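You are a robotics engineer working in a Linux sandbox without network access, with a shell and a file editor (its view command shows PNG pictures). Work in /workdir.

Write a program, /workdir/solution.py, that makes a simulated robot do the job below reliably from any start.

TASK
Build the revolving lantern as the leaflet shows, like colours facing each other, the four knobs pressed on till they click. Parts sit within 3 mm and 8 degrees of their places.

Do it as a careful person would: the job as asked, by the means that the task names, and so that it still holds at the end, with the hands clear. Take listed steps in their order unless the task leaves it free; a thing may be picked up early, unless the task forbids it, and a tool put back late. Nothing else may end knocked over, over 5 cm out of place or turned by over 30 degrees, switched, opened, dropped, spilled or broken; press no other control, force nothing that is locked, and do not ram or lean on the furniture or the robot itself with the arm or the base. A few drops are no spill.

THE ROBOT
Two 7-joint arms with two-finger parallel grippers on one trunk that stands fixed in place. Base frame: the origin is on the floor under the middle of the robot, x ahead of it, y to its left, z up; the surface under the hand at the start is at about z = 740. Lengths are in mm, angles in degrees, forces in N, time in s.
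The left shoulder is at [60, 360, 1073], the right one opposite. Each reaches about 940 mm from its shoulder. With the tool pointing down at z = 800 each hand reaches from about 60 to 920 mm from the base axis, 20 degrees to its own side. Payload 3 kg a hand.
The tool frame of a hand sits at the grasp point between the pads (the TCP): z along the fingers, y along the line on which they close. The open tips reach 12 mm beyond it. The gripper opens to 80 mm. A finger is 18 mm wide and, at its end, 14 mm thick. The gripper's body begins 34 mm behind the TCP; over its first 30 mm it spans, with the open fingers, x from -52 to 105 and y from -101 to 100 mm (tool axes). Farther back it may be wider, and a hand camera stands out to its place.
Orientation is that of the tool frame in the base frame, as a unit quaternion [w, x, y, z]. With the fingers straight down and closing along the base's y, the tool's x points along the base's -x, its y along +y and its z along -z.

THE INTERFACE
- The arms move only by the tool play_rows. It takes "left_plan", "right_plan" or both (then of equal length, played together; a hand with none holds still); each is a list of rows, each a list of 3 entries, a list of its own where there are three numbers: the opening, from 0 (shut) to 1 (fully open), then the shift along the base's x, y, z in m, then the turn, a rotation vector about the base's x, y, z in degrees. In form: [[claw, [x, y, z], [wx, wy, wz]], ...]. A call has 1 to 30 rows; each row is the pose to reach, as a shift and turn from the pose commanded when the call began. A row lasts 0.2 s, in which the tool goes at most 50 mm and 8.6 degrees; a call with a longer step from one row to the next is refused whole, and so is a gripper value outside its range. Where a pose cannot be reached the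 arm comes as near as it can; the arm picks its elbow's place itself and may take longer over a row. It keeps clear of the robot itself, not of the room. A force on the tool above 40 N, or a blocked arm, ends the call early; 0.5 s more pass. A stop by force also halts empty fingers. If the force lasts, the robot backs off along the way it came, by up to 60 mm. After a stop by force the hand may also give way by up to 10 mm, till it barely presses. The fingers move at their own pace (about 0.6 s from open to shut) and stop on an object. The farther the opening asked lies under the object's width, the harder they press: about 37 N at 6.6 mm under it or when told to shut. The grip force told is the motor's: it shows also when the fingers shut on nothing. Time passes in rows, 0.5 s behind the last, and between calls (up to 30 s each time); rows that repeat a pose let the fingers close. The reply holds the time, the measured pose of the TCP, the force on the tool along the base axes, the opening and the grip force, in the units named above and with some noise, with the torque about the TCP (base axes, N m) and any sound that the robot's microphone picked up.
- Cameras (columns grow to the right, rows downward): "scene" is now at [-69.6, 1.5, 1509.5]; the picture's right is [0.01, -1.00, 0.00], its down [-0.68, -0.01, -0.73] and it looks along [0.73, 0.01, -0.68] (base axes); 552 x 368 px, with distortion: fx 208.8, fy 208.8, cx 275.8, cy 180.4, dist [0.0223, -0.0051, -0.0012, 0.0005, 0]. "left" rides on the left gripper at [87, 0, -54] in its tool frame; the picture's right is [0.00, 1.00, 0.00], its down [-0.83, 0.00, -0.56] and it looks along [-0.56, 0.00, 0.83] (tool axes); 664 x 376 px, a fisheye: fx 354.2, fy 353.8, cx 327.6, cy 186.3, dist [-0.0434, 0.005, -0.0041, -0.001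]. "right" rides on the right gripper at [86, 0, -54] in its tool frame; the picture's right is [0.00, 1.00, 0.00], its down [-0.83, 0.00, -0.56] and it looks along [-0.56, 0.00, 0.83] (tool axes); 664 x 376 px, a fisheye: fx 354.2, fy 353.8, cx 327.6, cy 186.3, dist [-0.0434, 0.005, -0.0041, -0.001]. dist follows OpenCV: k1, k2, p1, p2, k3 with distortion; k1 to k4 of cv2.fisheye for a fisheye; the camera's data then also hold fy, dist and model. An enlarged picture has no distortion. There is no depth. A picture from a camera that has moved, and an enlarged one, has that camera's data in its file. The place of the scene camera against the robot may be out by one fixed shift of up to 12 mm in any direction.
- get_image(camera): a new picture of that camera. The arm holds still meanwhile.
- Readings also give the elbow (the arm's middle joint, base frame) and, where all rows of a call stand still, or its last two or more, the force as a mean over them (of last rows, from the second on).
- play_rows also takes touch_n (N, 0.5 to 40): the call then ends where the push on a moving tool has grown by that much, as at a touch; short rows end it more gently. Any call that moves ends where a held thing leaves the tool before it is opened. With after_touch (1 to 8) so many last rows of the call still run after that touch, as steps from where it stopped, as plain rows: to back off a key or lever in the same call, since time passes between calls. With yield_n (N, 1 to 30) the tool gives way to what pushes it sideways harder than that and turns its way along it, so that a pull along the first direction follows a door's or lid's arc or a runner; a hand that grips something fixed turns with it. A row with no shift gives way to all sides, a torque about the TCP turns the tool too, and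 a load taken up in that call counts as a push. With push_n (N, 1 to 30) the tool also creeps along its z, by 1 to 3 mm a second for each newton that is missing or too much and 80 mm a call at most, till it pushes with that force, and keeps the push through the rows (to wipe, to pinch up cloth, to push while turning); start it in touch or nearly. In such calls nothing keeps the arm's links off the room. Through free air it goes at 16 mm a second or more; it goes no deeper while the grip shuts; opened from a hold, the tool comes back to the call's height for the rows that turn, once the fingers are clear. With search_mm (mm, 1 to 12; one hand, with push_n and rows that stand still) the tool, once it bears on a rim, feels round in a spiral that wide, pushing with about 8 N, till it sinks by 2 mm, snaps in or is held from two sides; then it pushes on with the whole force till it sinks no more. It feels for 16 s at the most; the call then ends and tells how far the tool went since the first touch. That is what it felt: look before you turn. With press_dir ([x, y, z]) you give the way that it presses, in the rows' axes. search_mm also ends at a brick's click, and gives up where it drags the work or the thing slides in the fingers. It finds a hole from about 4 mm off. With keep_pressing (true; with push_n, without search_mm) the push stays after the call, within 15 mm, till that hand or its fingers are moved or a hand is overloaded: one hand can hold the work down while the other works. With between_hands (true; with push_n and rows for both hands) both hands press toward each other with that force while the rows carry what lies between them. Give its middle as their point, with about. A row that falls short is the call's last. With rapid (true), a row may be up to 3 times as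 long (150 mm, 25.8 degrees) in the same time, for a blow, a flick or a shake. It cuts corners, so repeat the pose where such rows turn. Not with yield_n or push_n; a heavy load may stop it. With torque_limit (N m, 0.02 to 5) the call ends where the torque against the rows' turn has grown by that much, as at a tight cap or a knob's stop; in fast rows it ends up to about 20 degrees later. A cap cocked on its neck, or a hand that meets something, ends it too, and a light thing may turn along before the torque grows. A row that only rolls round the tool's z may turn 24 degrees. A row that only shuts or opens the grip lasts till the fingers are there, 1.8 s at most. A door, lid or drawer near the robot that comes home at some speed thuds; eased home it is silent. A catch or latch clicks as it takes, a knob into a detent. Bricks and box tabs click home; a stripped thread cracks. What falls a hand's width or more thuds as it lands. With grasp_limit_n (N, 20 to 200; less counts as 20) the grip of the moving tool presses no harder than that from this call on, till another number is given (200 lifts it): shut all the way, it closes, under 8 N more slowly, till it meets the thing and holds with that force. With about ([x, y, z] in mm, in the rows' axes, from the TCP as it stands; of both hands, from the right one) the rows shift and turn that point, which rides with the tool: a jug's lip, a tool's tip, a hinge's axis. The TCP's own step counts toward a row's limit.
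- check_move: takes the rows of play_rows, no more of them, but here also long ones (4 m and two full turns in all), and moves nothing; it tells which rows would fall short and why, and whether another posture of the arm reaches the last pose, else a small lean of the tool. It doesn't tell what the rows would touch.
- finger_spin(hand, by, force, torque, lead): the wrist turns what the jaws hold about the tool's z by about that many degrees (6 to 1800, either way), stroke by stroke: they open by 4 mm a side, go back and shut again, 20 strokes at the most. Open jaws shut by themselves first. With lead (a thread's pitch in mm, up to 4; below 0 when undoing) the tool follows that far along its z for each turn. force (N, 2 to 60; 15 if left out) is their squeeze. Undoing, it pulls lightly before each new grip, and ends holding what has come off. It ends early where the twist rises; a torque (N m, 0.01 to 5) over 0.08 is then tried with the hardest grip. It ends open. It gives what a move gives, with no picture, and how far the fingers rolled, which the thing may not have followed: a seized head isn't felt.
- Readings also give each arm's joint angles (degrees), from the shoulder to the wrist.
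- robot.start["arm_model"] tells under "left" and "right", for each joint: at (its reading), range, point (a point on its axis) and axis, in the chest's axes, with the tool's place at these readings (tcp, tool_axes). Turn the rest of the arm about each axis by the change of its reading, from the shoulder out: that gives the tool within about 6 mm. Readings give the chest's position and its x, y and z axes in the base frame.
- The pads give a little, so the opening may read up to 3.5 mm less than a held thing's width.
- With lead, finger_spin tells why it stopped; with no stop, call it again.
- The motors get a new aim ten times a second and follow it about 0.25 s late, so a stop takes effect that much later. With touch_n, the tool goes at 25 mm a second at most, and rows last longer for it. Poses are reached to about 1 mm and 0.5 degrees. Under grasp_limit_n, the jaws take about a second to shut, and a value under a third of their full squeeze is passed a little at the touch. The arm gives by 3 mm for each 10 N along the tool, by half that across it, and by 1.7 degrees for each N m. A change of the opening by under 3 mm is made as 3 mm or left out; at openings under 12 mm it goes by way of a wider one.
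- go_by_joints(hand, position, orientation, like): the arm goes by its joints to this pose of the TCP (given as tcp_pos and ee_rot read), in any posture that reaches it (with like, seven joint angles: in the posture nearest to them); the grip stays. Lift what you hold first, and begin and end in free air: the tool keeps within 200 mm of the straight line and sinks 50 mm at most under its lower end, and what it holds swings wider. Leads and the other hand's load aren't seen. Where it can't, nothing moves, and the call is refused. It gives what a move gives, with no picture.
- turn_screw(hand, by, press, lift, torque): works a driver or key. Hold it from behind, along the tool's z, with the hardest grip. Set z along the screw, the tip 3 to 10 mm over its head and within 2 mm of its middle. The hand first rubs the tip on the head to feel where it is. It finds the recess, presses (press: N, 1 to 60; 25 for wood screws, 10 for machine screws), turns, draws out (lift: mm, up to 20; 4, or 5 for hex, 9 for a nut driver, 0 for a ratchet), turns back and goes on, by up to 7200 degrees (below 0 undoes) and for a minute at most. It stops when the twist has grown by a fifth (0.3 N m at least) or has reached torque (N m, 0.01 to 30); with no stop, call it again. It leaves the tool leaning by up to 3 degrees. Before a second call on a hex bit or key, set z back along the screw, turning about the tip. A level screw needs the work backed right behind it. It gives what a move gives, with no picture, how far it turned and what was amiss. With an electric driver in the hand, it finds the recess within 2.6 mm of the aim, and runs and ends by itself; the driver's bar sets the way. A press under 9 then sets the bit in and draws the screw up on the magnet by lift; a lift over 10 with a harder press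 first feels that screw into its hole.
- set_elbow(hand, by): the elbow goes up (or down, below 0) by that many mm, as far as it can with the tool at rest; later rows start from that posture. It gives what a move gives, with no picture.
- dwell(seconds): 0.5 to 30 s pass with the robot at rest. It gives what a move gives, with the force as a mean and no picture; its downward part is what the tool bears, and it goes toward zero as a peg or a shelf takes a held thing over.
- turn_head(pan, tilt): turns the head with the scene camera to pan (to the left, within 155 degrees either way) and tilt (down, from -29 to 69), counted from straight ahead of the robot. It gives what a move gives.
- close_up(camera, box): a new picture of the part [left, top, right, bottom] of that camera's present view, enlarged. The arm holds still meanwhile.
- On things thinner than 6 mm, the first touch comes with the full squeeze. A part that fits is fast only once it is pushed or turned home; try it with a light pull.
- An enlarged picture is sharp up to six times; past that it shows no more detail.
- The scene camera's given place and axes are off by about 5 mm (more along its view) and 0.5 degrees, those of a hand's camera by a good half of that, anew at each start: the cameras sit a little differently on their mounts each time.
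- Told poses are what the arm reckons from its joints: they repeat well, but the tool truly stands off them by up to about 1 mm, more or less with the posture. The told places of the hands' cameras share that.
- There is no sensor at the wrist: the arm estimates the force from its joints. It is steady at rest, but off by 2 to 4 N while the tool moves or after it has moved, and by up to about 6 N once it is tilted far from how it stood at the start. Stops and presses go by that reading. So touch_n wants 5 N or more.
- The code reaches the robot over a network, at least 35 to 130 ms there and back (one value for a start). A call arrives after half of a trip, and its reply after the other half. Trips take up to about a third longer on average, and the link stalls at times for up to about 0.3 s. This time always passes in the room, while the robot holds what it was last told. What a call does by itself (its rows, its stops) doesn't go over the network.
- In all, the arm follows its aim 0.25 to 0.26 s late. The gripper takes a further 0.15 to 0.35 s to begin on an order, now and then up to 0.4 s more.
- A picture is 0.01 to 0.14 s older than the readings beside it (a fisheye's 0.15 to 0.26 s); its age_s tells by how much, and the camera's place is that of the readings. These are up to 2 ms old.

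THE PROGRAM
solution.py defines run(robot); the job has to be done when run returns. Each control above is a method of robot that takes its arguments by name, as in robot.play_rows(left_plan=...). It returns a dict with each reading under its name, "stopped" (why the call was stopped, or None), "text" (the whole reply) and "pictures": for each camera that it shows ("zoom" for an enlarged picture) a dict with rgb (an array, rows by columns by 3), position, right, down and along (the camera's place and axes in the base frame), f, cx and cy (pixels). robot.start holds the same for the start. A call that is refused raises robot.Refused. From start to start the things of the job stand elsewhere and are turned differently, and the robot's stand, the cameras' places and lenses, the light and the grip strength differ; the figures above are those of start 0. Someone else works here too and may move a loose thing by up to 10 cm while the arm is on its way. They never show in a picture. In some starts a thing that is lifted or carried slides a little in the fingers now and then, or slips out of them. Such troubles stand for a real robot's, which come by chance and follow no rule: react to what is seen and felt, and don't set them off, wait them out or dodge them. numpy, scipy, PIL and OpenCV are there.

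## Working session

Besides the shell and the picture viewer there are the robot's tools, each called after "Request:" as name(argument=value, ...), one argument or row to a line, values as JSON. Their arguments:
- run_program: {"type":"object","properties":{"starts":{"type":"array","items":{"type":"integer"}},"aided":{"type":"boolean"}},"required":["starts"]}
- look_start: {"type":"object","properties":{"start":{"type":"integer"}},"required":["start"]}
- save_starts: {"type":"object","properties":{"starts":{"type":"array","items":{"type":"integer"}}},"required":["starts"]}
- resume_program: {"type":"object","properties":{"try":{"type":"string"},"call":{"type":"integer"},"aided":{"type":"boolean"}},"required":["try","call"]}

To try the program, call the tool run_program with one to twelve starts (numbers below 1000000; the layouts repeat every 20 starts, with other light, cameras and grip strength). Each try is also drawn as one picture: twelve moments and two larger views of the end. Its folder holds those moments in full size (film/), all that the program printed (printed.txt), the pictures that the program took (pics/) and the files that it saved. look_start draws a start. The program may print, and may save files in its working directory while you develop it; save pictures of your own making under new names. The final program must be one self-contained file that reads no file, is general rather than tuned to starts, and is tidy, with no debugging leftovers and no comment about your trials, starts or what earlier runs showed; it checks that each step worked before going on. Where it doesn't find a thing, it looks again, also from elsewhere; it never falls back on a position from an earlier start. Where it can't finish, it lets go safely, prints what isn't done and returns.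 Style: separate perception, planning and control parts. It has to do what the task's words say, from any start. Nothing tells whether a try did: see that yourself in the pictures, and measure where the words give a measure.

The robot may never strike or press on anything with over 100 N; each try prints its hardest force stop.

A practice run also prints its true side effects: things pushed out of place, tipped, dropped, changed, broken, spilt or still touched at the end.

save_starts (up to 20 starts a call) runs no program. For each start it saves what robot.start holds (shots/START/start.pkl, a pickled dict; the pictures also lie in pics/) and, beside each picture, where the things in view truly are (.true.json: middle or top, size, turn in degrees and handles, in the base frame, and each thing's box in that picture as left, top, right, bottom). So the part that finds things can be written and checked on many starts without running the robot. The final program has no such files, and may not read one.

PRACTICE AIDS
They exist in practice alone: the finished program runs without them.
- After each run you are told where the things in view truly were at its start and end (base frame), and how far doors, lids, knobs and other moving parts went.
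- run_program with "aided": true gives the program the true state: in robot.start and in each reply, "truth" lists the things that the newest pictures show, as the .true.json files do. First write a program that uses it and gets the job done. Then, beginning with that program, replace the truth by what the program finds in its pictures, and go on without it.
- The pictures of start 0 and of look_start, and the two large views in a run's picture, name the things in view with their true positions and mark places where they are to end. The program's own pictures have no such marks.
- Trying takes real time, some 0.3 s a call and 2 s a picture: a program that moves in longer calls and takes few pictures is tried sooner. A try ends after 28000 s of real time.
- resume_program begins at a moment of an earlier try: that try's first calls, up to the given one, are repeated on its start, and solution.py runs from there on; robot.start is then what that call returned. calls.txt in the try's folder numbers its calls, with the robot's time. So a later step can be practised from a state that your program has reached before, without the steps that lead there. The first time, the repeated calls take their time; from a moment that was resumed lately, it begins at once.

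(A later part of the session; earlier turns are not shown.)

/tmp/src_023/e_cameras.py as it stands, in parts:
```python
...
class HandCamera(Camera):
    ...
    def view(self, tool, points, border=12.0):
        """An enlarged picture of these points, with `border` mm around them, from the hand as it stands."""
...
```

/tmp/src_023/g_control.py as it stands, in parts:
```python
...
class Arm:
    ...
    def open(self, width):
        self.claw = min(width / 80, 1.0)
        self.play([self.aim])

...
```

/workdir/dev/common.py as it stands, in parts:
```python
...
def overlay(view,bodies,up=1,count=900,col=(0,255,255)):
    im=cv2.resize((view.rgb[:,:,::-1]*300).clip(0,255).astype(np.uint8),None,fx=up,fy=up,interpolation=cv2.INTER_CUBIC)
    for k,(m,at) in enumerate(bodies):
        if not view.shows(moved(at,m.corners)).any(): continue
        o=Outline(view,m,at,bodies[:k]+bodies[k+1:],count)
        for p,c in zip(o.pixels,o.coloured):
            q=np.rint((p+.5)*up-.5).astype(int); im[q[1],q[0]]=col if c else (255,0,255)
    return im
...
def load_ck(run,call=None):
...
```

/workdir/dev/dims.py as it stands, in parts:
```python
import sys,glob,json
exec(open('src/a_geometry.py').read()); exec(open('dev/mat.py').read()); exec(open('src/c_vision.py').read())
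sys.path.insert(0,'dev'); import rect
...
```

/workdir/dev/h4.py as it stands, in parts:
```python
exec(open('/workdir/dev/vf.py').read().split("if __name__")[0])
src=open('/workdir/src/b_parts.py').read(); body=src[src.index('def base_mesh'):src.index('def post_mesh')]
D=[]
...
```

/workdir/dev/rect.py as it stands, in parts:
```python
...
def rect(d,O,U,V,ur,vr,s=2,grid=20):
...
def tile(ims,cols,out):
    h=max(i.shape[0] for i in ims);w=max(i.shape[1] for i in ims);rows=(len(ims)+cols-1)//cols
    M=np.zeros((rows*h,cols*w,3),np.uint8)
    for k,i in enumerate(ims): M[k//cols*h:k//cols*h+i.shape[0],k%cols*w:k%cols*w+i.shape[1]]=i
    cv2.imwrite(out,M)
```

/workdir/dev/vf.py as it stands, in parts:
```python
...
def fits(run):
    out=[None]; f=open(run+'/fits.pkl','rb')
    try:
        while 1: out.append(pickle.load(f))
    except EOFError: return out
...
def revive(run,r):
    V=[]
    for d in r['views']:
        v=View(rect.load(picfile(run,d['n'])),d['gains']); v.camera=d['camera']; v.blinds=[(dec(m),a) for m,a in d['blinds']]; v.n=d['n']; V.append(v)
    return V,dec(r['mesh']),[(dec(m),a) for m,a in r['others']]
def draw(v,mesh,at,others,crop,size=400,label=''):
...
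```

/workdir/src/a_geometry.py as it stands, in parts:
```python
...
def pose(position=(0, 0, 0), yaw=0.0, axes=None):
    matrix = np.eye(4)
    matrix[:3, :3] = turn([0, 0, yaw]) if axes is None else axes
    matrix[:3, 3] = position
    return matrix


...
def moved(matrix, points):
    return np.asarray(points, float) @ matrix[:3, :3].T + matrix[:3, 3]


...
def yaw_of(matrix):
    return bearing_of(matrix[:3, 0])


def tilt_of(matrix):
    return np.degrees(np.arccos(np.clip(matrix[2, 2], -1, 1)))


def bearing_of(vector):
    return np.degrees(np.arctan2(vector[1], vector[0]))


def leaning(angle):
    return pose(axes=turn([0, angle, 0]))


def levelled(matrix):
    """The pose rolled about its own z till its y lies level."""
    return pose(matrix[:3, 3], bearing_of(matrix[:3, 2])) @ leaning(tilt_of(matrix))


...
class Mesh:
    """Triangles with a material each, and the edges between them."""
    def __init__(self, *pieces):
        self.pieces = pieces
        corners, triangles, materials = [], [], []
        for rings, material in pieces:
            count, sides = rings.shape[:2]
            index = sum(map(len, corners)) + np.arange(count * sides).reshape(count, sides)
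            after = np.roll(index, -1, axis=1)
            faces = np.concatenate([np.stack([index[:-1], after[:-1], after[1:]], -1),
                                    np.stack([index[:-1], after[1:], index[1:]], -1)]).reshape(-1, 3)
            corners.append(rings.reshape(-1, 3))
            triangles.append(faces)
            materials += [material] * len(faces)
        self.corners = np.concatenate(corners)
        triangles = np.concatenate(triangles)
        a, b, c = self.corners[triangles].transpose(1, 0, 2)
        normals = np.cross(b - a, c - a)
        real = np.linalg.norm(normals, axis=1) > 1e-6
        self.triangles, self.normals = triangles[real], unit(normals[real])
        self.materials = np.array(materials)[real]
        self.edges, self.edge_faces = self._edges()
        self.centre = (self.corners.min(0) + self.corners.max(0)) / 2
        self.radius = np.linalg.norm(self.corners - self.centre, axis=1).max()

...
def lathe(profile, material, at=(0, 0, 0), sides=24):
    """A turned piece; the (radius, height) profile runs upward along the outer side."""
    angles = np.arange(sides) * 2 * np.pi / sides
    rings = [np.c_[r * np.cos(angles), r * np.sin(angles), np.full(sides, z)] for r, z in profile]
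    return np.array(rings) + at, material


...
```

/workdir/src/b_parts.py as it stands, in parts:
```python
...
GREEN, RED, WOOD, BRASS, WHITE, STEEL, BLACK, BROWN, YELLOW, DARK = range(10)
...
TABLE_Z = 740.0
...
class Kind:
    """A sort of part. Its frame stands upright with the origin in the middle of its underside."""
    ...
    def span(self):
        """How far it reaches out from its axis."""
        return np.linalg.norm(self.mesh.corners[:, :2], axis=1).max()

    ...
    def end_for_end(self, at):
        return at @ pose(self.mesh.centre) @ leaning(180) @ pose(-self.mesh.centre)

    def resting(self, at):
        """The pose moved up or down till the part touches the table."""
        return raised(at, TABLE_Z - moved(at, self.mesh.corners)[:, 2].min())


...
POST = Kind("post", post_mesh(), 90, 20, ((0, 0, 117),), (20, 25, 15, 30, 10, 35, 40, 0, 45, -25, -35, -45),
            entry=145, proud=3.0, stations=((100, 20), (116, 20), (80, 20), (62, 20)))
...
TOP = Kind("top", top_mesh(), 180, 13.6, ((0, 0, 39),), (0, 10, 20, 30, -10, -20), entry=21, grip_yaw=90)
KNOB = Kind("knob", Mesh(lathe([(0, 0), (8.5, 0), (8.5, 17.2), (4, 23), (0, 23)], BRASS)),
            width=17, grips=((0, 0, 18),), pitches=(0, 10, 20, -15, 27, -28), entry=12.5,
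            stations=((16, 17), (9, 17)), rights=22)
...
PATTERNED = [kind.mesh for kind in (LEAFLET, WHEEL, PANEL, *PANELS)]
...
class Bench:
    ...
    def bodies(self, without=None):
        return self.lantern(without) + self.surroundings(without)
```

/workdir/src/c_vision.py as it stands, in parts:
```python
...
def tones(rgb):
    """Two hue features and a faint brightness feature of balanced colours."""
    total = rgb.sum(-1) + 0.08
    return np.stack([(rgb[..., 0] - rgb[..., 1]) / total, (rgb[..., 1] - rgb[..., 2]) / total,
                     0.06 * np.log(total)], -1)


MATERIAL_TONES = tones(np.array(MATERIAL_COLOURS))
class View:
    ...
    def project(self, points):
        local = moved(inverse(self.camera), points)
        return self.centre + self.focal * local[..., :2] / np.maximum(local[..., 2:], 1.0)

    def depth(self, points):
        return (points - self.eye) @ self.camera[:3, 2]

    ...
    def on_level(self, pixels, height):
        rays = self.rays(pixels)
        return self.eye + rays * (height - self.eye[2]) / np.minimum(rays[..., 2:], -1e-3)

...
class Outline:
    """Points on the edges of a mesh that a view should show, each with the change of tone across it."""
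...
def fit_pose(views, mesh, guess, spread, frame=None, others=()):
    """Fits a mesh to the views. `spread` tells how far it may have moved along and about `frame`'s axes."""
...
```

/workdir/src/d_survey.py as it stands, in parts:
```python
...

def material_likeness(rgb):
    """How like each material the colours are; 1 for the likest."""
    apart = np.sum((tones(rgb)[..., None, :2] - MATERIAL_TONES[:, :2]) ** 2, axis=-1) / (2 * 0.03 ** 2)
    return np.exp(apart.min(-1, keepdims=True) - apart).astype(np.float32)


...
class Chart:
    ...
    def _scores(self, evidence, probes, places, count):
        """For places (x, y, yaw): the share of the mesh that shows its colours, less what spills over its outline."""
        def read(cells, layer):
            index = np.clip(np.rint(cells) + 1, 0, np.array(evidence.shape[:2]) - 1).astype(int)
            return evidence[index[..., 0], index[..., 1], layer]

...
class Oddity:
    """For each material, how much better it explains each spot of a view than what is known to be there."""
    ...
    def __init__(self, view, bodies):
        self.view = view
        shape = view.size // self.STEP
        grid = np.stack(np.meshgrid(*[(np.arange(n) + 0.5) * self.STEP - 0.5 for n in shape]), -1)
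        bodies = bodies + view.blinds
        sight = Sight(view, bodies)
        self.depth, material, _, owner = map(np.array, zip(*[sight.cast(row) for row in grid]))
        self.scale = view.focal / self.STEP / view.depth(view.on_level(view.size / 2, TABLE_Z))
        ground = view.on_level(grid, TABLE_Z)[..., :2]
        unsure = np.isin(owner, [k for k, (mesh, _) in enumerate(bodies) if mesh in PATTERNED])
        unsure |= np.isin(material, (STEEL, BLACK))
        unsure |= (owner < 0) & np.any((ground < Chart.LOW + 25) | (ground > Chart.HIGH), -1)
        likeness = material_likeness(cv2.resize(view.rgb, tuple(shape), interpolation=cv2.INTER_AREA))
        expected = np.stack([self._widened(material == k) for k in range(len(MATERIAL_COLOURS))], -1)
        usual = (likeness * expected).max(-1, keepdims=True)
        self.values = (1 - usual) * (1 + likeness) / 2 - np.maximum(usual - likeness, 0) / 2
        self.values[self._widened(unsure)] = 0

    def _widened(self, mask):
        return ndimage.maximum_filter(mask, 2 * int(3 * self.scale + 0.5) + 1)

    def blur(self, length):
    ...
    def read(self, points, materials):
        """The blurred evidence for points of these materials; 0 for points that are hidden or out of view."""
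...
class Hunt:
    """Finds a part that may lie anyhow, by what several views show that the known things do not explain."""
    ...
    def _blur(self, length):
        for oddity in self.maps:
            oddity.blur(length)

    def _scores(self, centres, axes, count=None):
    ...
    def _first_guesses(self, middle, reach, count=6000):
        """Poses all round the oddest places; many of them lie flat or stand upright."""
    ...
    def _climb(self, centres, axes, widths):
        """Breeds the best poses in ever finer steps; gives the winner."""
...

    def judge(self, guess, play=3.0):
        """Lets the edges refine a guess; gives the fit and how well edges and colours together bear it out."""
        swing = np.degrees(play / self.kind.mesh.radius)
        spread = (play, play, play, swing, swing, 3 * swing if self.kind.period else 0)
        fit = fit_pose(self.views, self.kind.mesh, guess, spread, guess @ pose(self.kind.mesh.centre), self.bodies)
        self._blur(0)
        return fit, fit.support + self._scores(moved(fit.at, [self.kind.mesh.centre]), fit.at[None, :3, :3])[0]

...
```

```bash
cd /workdir && python3 - <<'E'
def sub(path, old, new, count=1):
    s=open(path).read()
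    assert s.count(old)>=1, (path, old)
    open(path,'w').write(s.replace(old,new,count))
p='src/d_survey.py'
sub(p,'''def material_likeness(rgb):
    """How like each material the colours are; 1 for the likest."""
    apart = np.sum((tones(rgb)[..., None, :2] - MATERIAL_TONES[:, :2]) ** 2, axis=-1) / (2 * 0.03 ** 2)
''','''def material_likeness(rgb, palette=MATERIAL_TONES):
    """How like each tone of the palette the colours are; 1 for the likest."""
    apart = np.sum((tones(rgb)[..., None, :2] - palette[:, :2]) ** 2, axis=-1) / (2 * 0.03 ** 2)
''')
s=open(p).read()
a=s.index('        ground = view.on_level(grid, TABLE_Z)'); b=s.index('    def _widened')
s=s[:a]+'''        rgb = cv2.resize(view.rgb, tuple(shape), interpolation=cv2.INTER_AREA)
        masks = [material == k for k in range(len(MATERIAL_TONES))]
        as_seen = [np.median(tones(rgb[mask]), axis=0) if mask.sum() > 200 else tone
                   for mask, tone in zip(masks, MATERIAL_TONES)]
        likeness, familiar = np.split(material_likeness(rgb, np.r_[MATERIAL_TONES, as_seen]), 2, axis=-1)
        usual = (familiar * np.stack([self._widened(mask) for mask in masks], -1)).max(-1, keepdims=True)
        self.values = (1 - usual) * (1 + likeness) / 2 - np.maximum(usual - likeness, 0) / 2
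        unsure = np.isin(owner, [k for k, (mesh, _) in enumerate(bodies) if mesh in PATTERNED])
        unsure |= np.isin(material, (STEEL, BLACK)) | (masks[GREEN] & ~self._table_top(likeness[..., GREEN] > 0.99))
        self.values[self._widened(unsure)] = 0

    @staticmethod
    def _table_top(green):
        """The convex region that the large green patches span."""
        region = np.zeros(green.shape, np.uint8)
        patches = cv2.morphologyEx(green.astype(np.uint8), cv2.MORPH_OPEN, np.ones((15, 15), np.uint8))
        if patches.any():
            cv2.fillConvexPoly(region, cv2.convexHull(cv2.findNonZero(patches)), 1)
        return region > 0

'''+s[b:]
a=s.index('    def judge(self')
s=s[:a]+'''    def judge(self, guess, on_table=False):
        """Lets the edges refine a guess; gives the pose and how well edges and colours together bear it out."""
        kind, swing = self.kind, np.degrees(3 / self.kind.mesh.radius)
        middle = guess @ pose(kind.mesh.centre)
        if on_table:
            middle, spread = pose(middle[:3, 3]), (3, 3, 1, 0, 0, swing)
        else:
            spread = (3, 3, 3, swing, swing, 3 * swing if kind.period else 0)
        fit = fit_pose(self.views, kind.mesh, guess, spread, middle, self.bodies)
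        self._blur(0)
        colours = self._scores(moved(fit.at, [kind.mesh.centre]), fit.at[None, :3, :3])[0]
        return fit.at, 0.5 * fit.support + colours + 0.08 * on_table

    def near(self, guess):
        """The best of the ways in which the part could lie just about there, as `judge` gives it."""
        kind = self.kind
        guesses = [self._climb(moved(start, [kind.mesh.centre]), start[None, :3, :3], ((3, 30), (2, 20), (1, 10)))
                   for start in (guess, kind.end_for_end(guess))]
        middle = moved(guesses[0], kind.mesh.centre)
        squat = kind.height < 3 * kind.span
        yaws = np.arange(0, 360, 30) if squat else [bearing_of(at[:3, 2]) for at in guesses]
        rests = [pose(middle, yaw) @ leaning(90) for yaw in yaws] + [pose(middle, yaw_of(guess))]
        rests = [kind.resting(at @ pose(-kind.mesh.centre)) for at in rests]
        if kind is POST:
            guesses = [levelled(guesses[0]) @ pose(yaw=roll) for roll in (0, 30, 60)]
        verdicts = [self.judge(at) for at in [guess] + guesses]
        verdicts += [self.judge(at, True) for at in rests if abs(moved(at, kind.mesh.centre)[2] - middle[2]) < 8]
        return max(verdicts, key=lambda verdict: verdict[1])

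    def about(self, middle, reach=260.0):
        """Where the part most likely is within `reach` of a place, as `judge` gives it."""
        self._blur(3)
        return self.near(self._climb(*self._first_guesses(middle, reach), ((6, 200), (4, 100), (3, 50), (2, 25))))
'''
open(p,'w').write(s)
E
cat > dev/d3.py <<'E'
exec(open('/workdir/dev/vf.py').read().split("if __name__")[0])
ims=[]
for s in (7,14,15,16,6,20):
    run=f'/workdir/runs/023_start{s}'; F=fits(run); V,m,o=revive(run,F[-1]); V=V[:3]; job=load_ck(f'023_start{s}')
    kind=globals()[F[-1]['mesh']]; b=job.bench
    t=time.time(); h=Hunt(V,b.bodies(),kind); t1=time.time()-t; at,score=h.about(F[-1]['guess'][:3,3]); c=moved(at,kind.mesh.centre)
    print(s,kind.name,c,'tilt %.0f dir %.0f score %.2f'%(tilt_of(at),bearing_of(at[:3,2]),score),'%.0f %.0fs'%(t1,time.time()-t),end='')
    f2,s2=h.judge(kind.end_for_end(at),True); print('    flipped %.2f'%s2,end='')
    h2=Hunt(V,b.bodies()+[(kind.mesh,at)],kind); f3,s3=h2.about(F[-1]['guess'][:3,3]); print('    next best',moved(f3,kind.mesh.centre).round(),'%.2f'%s3)
    ims+=[draw(v,kind.mesh,at,b.bodies(),True,200) for v in V]
rect.tile(ims,6,'/tmp/m.png')
E
OMP_NUM_THREADS=1 python3 dev/d3.py
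```

```text
7 knob [604.02 204.28 748.49] tilt 90 dir 62 score 1.22 2 5s    flipped 0.92    next best [628.  47. 763.] 0.39
14 knob [765.68  14.85 775.47] tilt 140 dir 41 score 0.81 2 3s    flipped 0.87    next best [764.  14. 779.] 0.66
15 post [836.56 248.48 852.98] tilt 134 dir -59 score 0.34 1 4s    flipped 0.44    next best [834. 253. 818.] 0.23
16 post [669.29 335.46 750.54] tilt 90 dir 1 score 1.50 1 4s    flipped 1.50    next best [810.  91. 786.] 0.11
6 tea light [624.27 254.4  757.74] tilt 90 dir -156 score 1.28 2 6s    flipped 0.54    next best [712.  16. 781.] 0.42
20 tea light [686.63 370.32 757.93] tilt 0 dir 165 score 1.20 2 5s    flipped 0.89    next best [768. 118. 758.] 0.20
```

View /tmp/m.png

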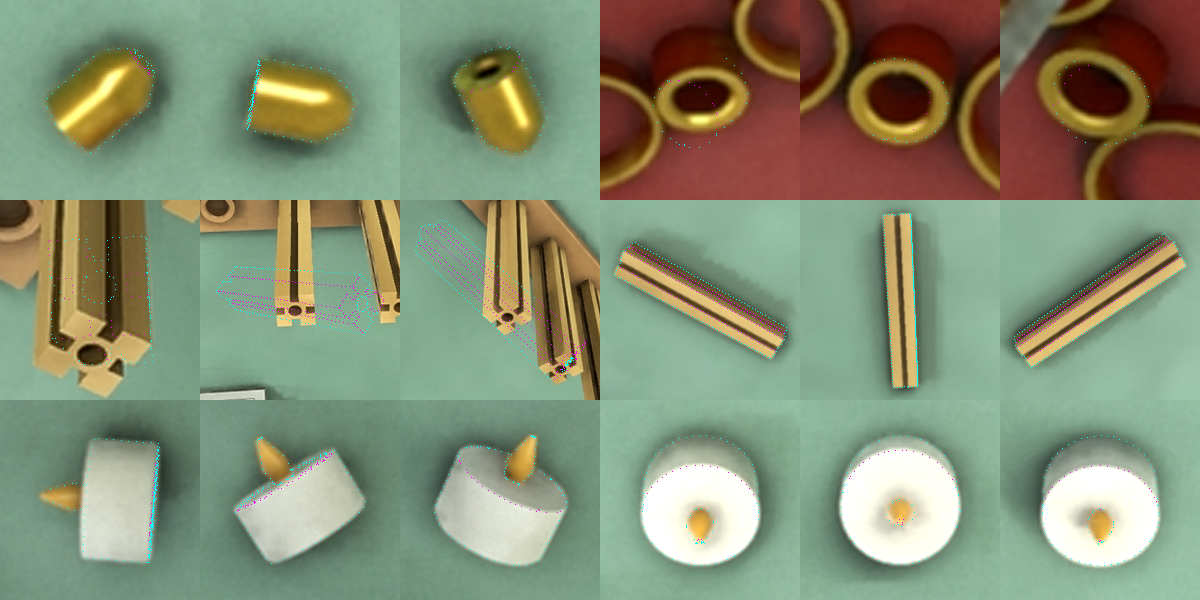

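```bash
cd /workdir && cat > dev/d4.py <<'E'
exec(open('/workdir/dev/vf.py').read().split("if __name__")[0])
ims=[]
for s,mat in ((14,BRASS),(15,WOOD)):
    run=f'/workdir/runs/023_start{s}'; F=fits(run); V,m,o=revive(run,F[-1]); V=V[:3]; job=load_ck(f'023_start{s}')
    for v in V[:2]:
        O=Oddity(v,job.bench.bodies()); x=O.values[...,mat]
        ims+=[cv2.resize(overlay(v,job.bench.bodies()),(310,310),interpolation=cv2.INTER_AREA),cv2.resize(cv2.applyColorMap(((x+.5)/1.5*255).astype(np.uint8),cv2.COLORMAP_JET),(310,310))]
rect.tile(ims,4,'/tmp/m.png')
E
OMP_NUM_THREADS=1 python3 dev/d4.py
```

```text
(no output)
```

View /tmp/m.png

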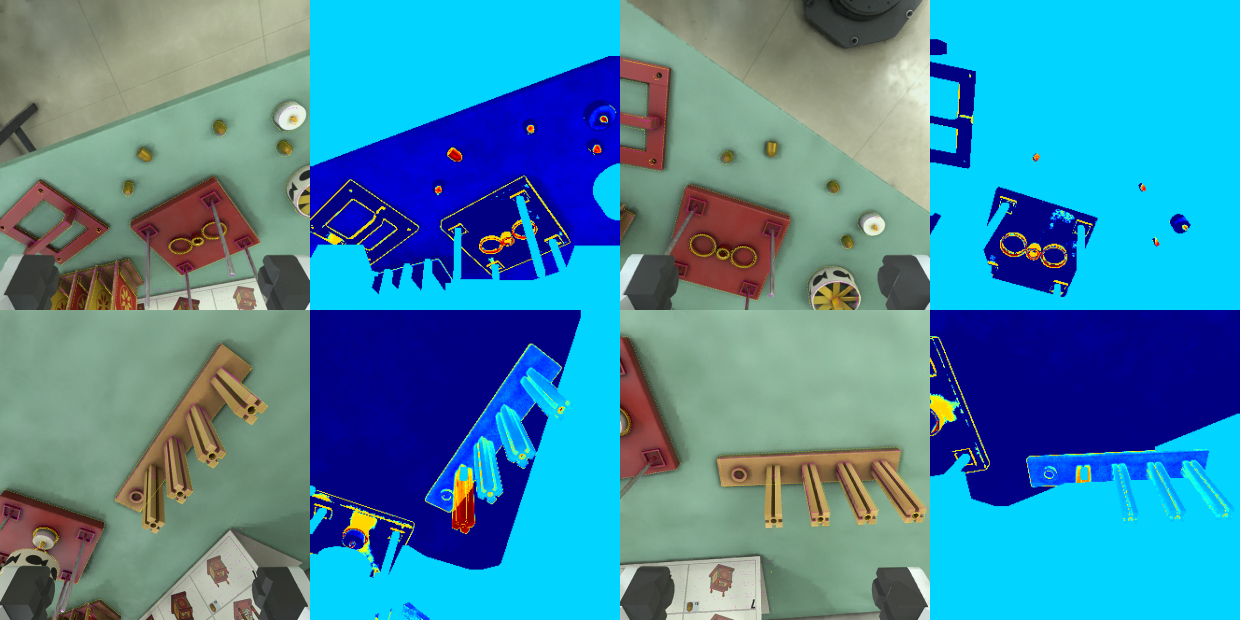

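```bash
cd /workdir && python3 - <<'E'
p='src/d_survey.py'
s=open(p).read()
a=s.index('        masks = [material == k'); b=s.index('    @staticmethod\n    def _table_top')
s=s[:a]+'''        masks, plain = material[..., None] == np.arange(len(MATERIAL_TONES)), material_likeness(rgb)
        samples = [rgb[mask] for mask in (masks & (plain > 0.3)).transpose(2, 0, 1)]
        as_seen = [np.median(tones(some), axis=0) if len(some) > 200 else tone
                   for some, tone in zip(samples, MATERIAL_TONES)]
        likeness, familiar = np.split(material_likeness(rgb, np.r_[MATERIAL_TONES, as_seen]), 2, axis=-1)
        usual = (np.maximum(likeness, familiar) * self._widened(masks)).max(-1, keepdims=True)
        self.values = (1 - usual) * (1 + likeness) / 2 - np.maximum(usual - likeness, 0) / 2
        unsure = np.isin(owner, [k for k, (mesh, _) in enumerate(bodies) if mesh in PATTERNED])
        unsure |= np.isin(material, (STEEL, BLACK)) | ((owner < 0) & ~self._table_top(plain[..., GREEN] > 0.99))
        self.values[self._widened(unsure)] = 0

'''+s[b:]
s=s.replace('''        return ndimage.maximum_filter(mask, 2 * int(3 * self.scale + 0.5) + 1)
''','''        size = 2 * int(3 * self.scale + 0.5) + 1
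        return cv2.dilate(mask.astype(np.uint8), np.ones((size, size), np.uint8)) > 0
''')
open(p,'w').write(s)
E
OMP_NUM_THREADS=1 python3 dev/d3.py
```

```text
7 knob [604.12 204.2  748.4 ] tilt 90 dir 61 score 1.24 2 5s    flipped 0.92    next best [629.   4. 890.] 0.15
14 knob [574.98 -16.52 748.1 ] tilt 90 dir -153 score 1.11 2 4s    flipped 1.12    next best [ 647. -278.  778.] 0.28
15 post [834.76 252.33 821.49] tilt 10 dir 174 score 0.90 1 4s    flipped 0.96    next best [682.  43. 782.] 0.16
16 post [669.29 335.46 750.54] tilt 90 dir 1 score 1.51 1 4s    flipped 1.50    next best [797.  35. 780.] 0.29
6 tea light [624.27 254.39 757.72] tilt 90 dir -156 score 1.29 2 6s    flipped 0.52    next best [675.   1. 784.] 0.27
20 tea light [686.62 370.33 757.98] tilt 0 dir -179 score 1.19 1 5s    flipped 0.89    next best [655. 105. 834.] 0.15
```

```bash
cd /workdir && python3 - <<'E'
def sub(path, old, new, count=1):
    s=open(path).read()
    assert s.count(old)>=1, (path, old)
    open(path,'w').write(s.replace(old,new,count))
sub('src/b_parts.py','''KNOB = Kind("knob", Mesh(lathe([(0, 0), (8.5, 0), (8.5, 17.2), (4, 23), (0, 23)], BRASS)),''','''KNOB = Kind("knob", Mesh(lathe([(3.4, 0), (8.5, 0), (8.5, 17.2), (4, 23), (0, 23)], BRASS),
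                         lathe([(0, 0), (3.4, 0)], DARK)),''')
E
cat > dev/d5.py <<'E'
exec(open('/workdir/dev/vf.py').read().split("if __name__")[0])
ims=[]
for s in (7,14):
    run=f'/workdir/runs/023_start{s}'; F=fits(run); V,m,o=revive(run,F[-1]); V=V[:3]; job=load_ck(f'023_start{s}')
    kind=KNOB; b=job.bench
    h=Hunt(V,b.bodies(),kind); at,score=h.about(F[-1]['guess'][:3,3]); f2,s2=h.judge(kind.end_for_end(at),True); print(score,s2)
    ims+=[draw(v,kind.mesh,a,b.bodies(),True,200) for a in (at,f2) for v in V]
rect.tile(ims,6,'/tmp/m.png')
E
OMP_NUM_THREADS=1 python3 dev/d5.py
```

```text
1.1461054094553722 0.9921979482203394
1.092743642066055 0.9550763863125888
```

View /tmp/m.png

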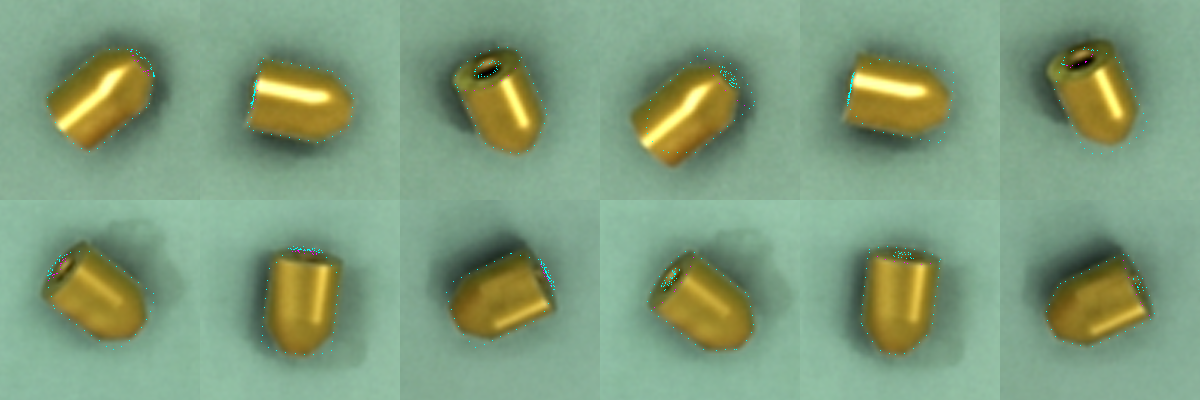

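```bash
cd /workdir && python3 - <<'E'
def sub(path, old, new, count=1):
    s=open(path).read()
    assert s.count(old)>=1, (path, old)
    open(path,'w').write(s.replace(old,new,count))
sub('src/a_geometry.py','''            after = np.roll(index, -1, axis=1)
''','''            index = np.where(np.ptp(rings, axis=1).max(1, keepdims=True) < 1e-6, index[:, :1], index)
            after = np.roll(index, -1, axis=1)
''')
E
cat > dev/d5.py <<'E'
exec(open('/workdir/dev/vf.py').read().split("if __name__")[0])
ims=[]
for s in (7,14):
    run=f'/workdir/runs/023_start{s}'; F=fits(run); V,m,o=revive(run,F[-1]); V=V[:3]; job=load_ck(f'023_start{s}')
    kind=KNOB; b=job.bench
    h=Hunt(V,b.bodies(),kind); at,score=h.about(F[-1]['guess'][:3,3]); f2,s2=h.judge(kind.end_for_end(at),True); print(score,s2,bearing_of(at[:3,2]))
    for v in V:
        o=Outline(v,kind.mesh,at,[],900); c=v.project(moved(at,kind.mesh.centre)); S=400; s_=S/(34*v.focal/v.depth(at[:3,3])); A=np.array([[s_,0,S/2-s_*c[0]],[0,s_,S/2-s_*c[1]]])
        im=cv2.warpAffine((v.rgb[:,:,::-1]*330).clip(0,255).astype(np.uint8),A,(S,S),flags=cv2.INTER_CUBIC)
        for p in o.pixels: cv2.circle(im,tuple(np.rint(A@[*p,1]).astype(int)),2,(255,0,0),-1)
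        ims.append(im)
rect.tile(ims,3,'/tmp/m.png')
E
OMP_NUM_THREADS=1 python3 dev/d5.py
```

```text
1.2094647618357037 0.9867219195999974 60.13239640925717
1.0511342552365333 1.0281622515521844 27.03426757218323
```

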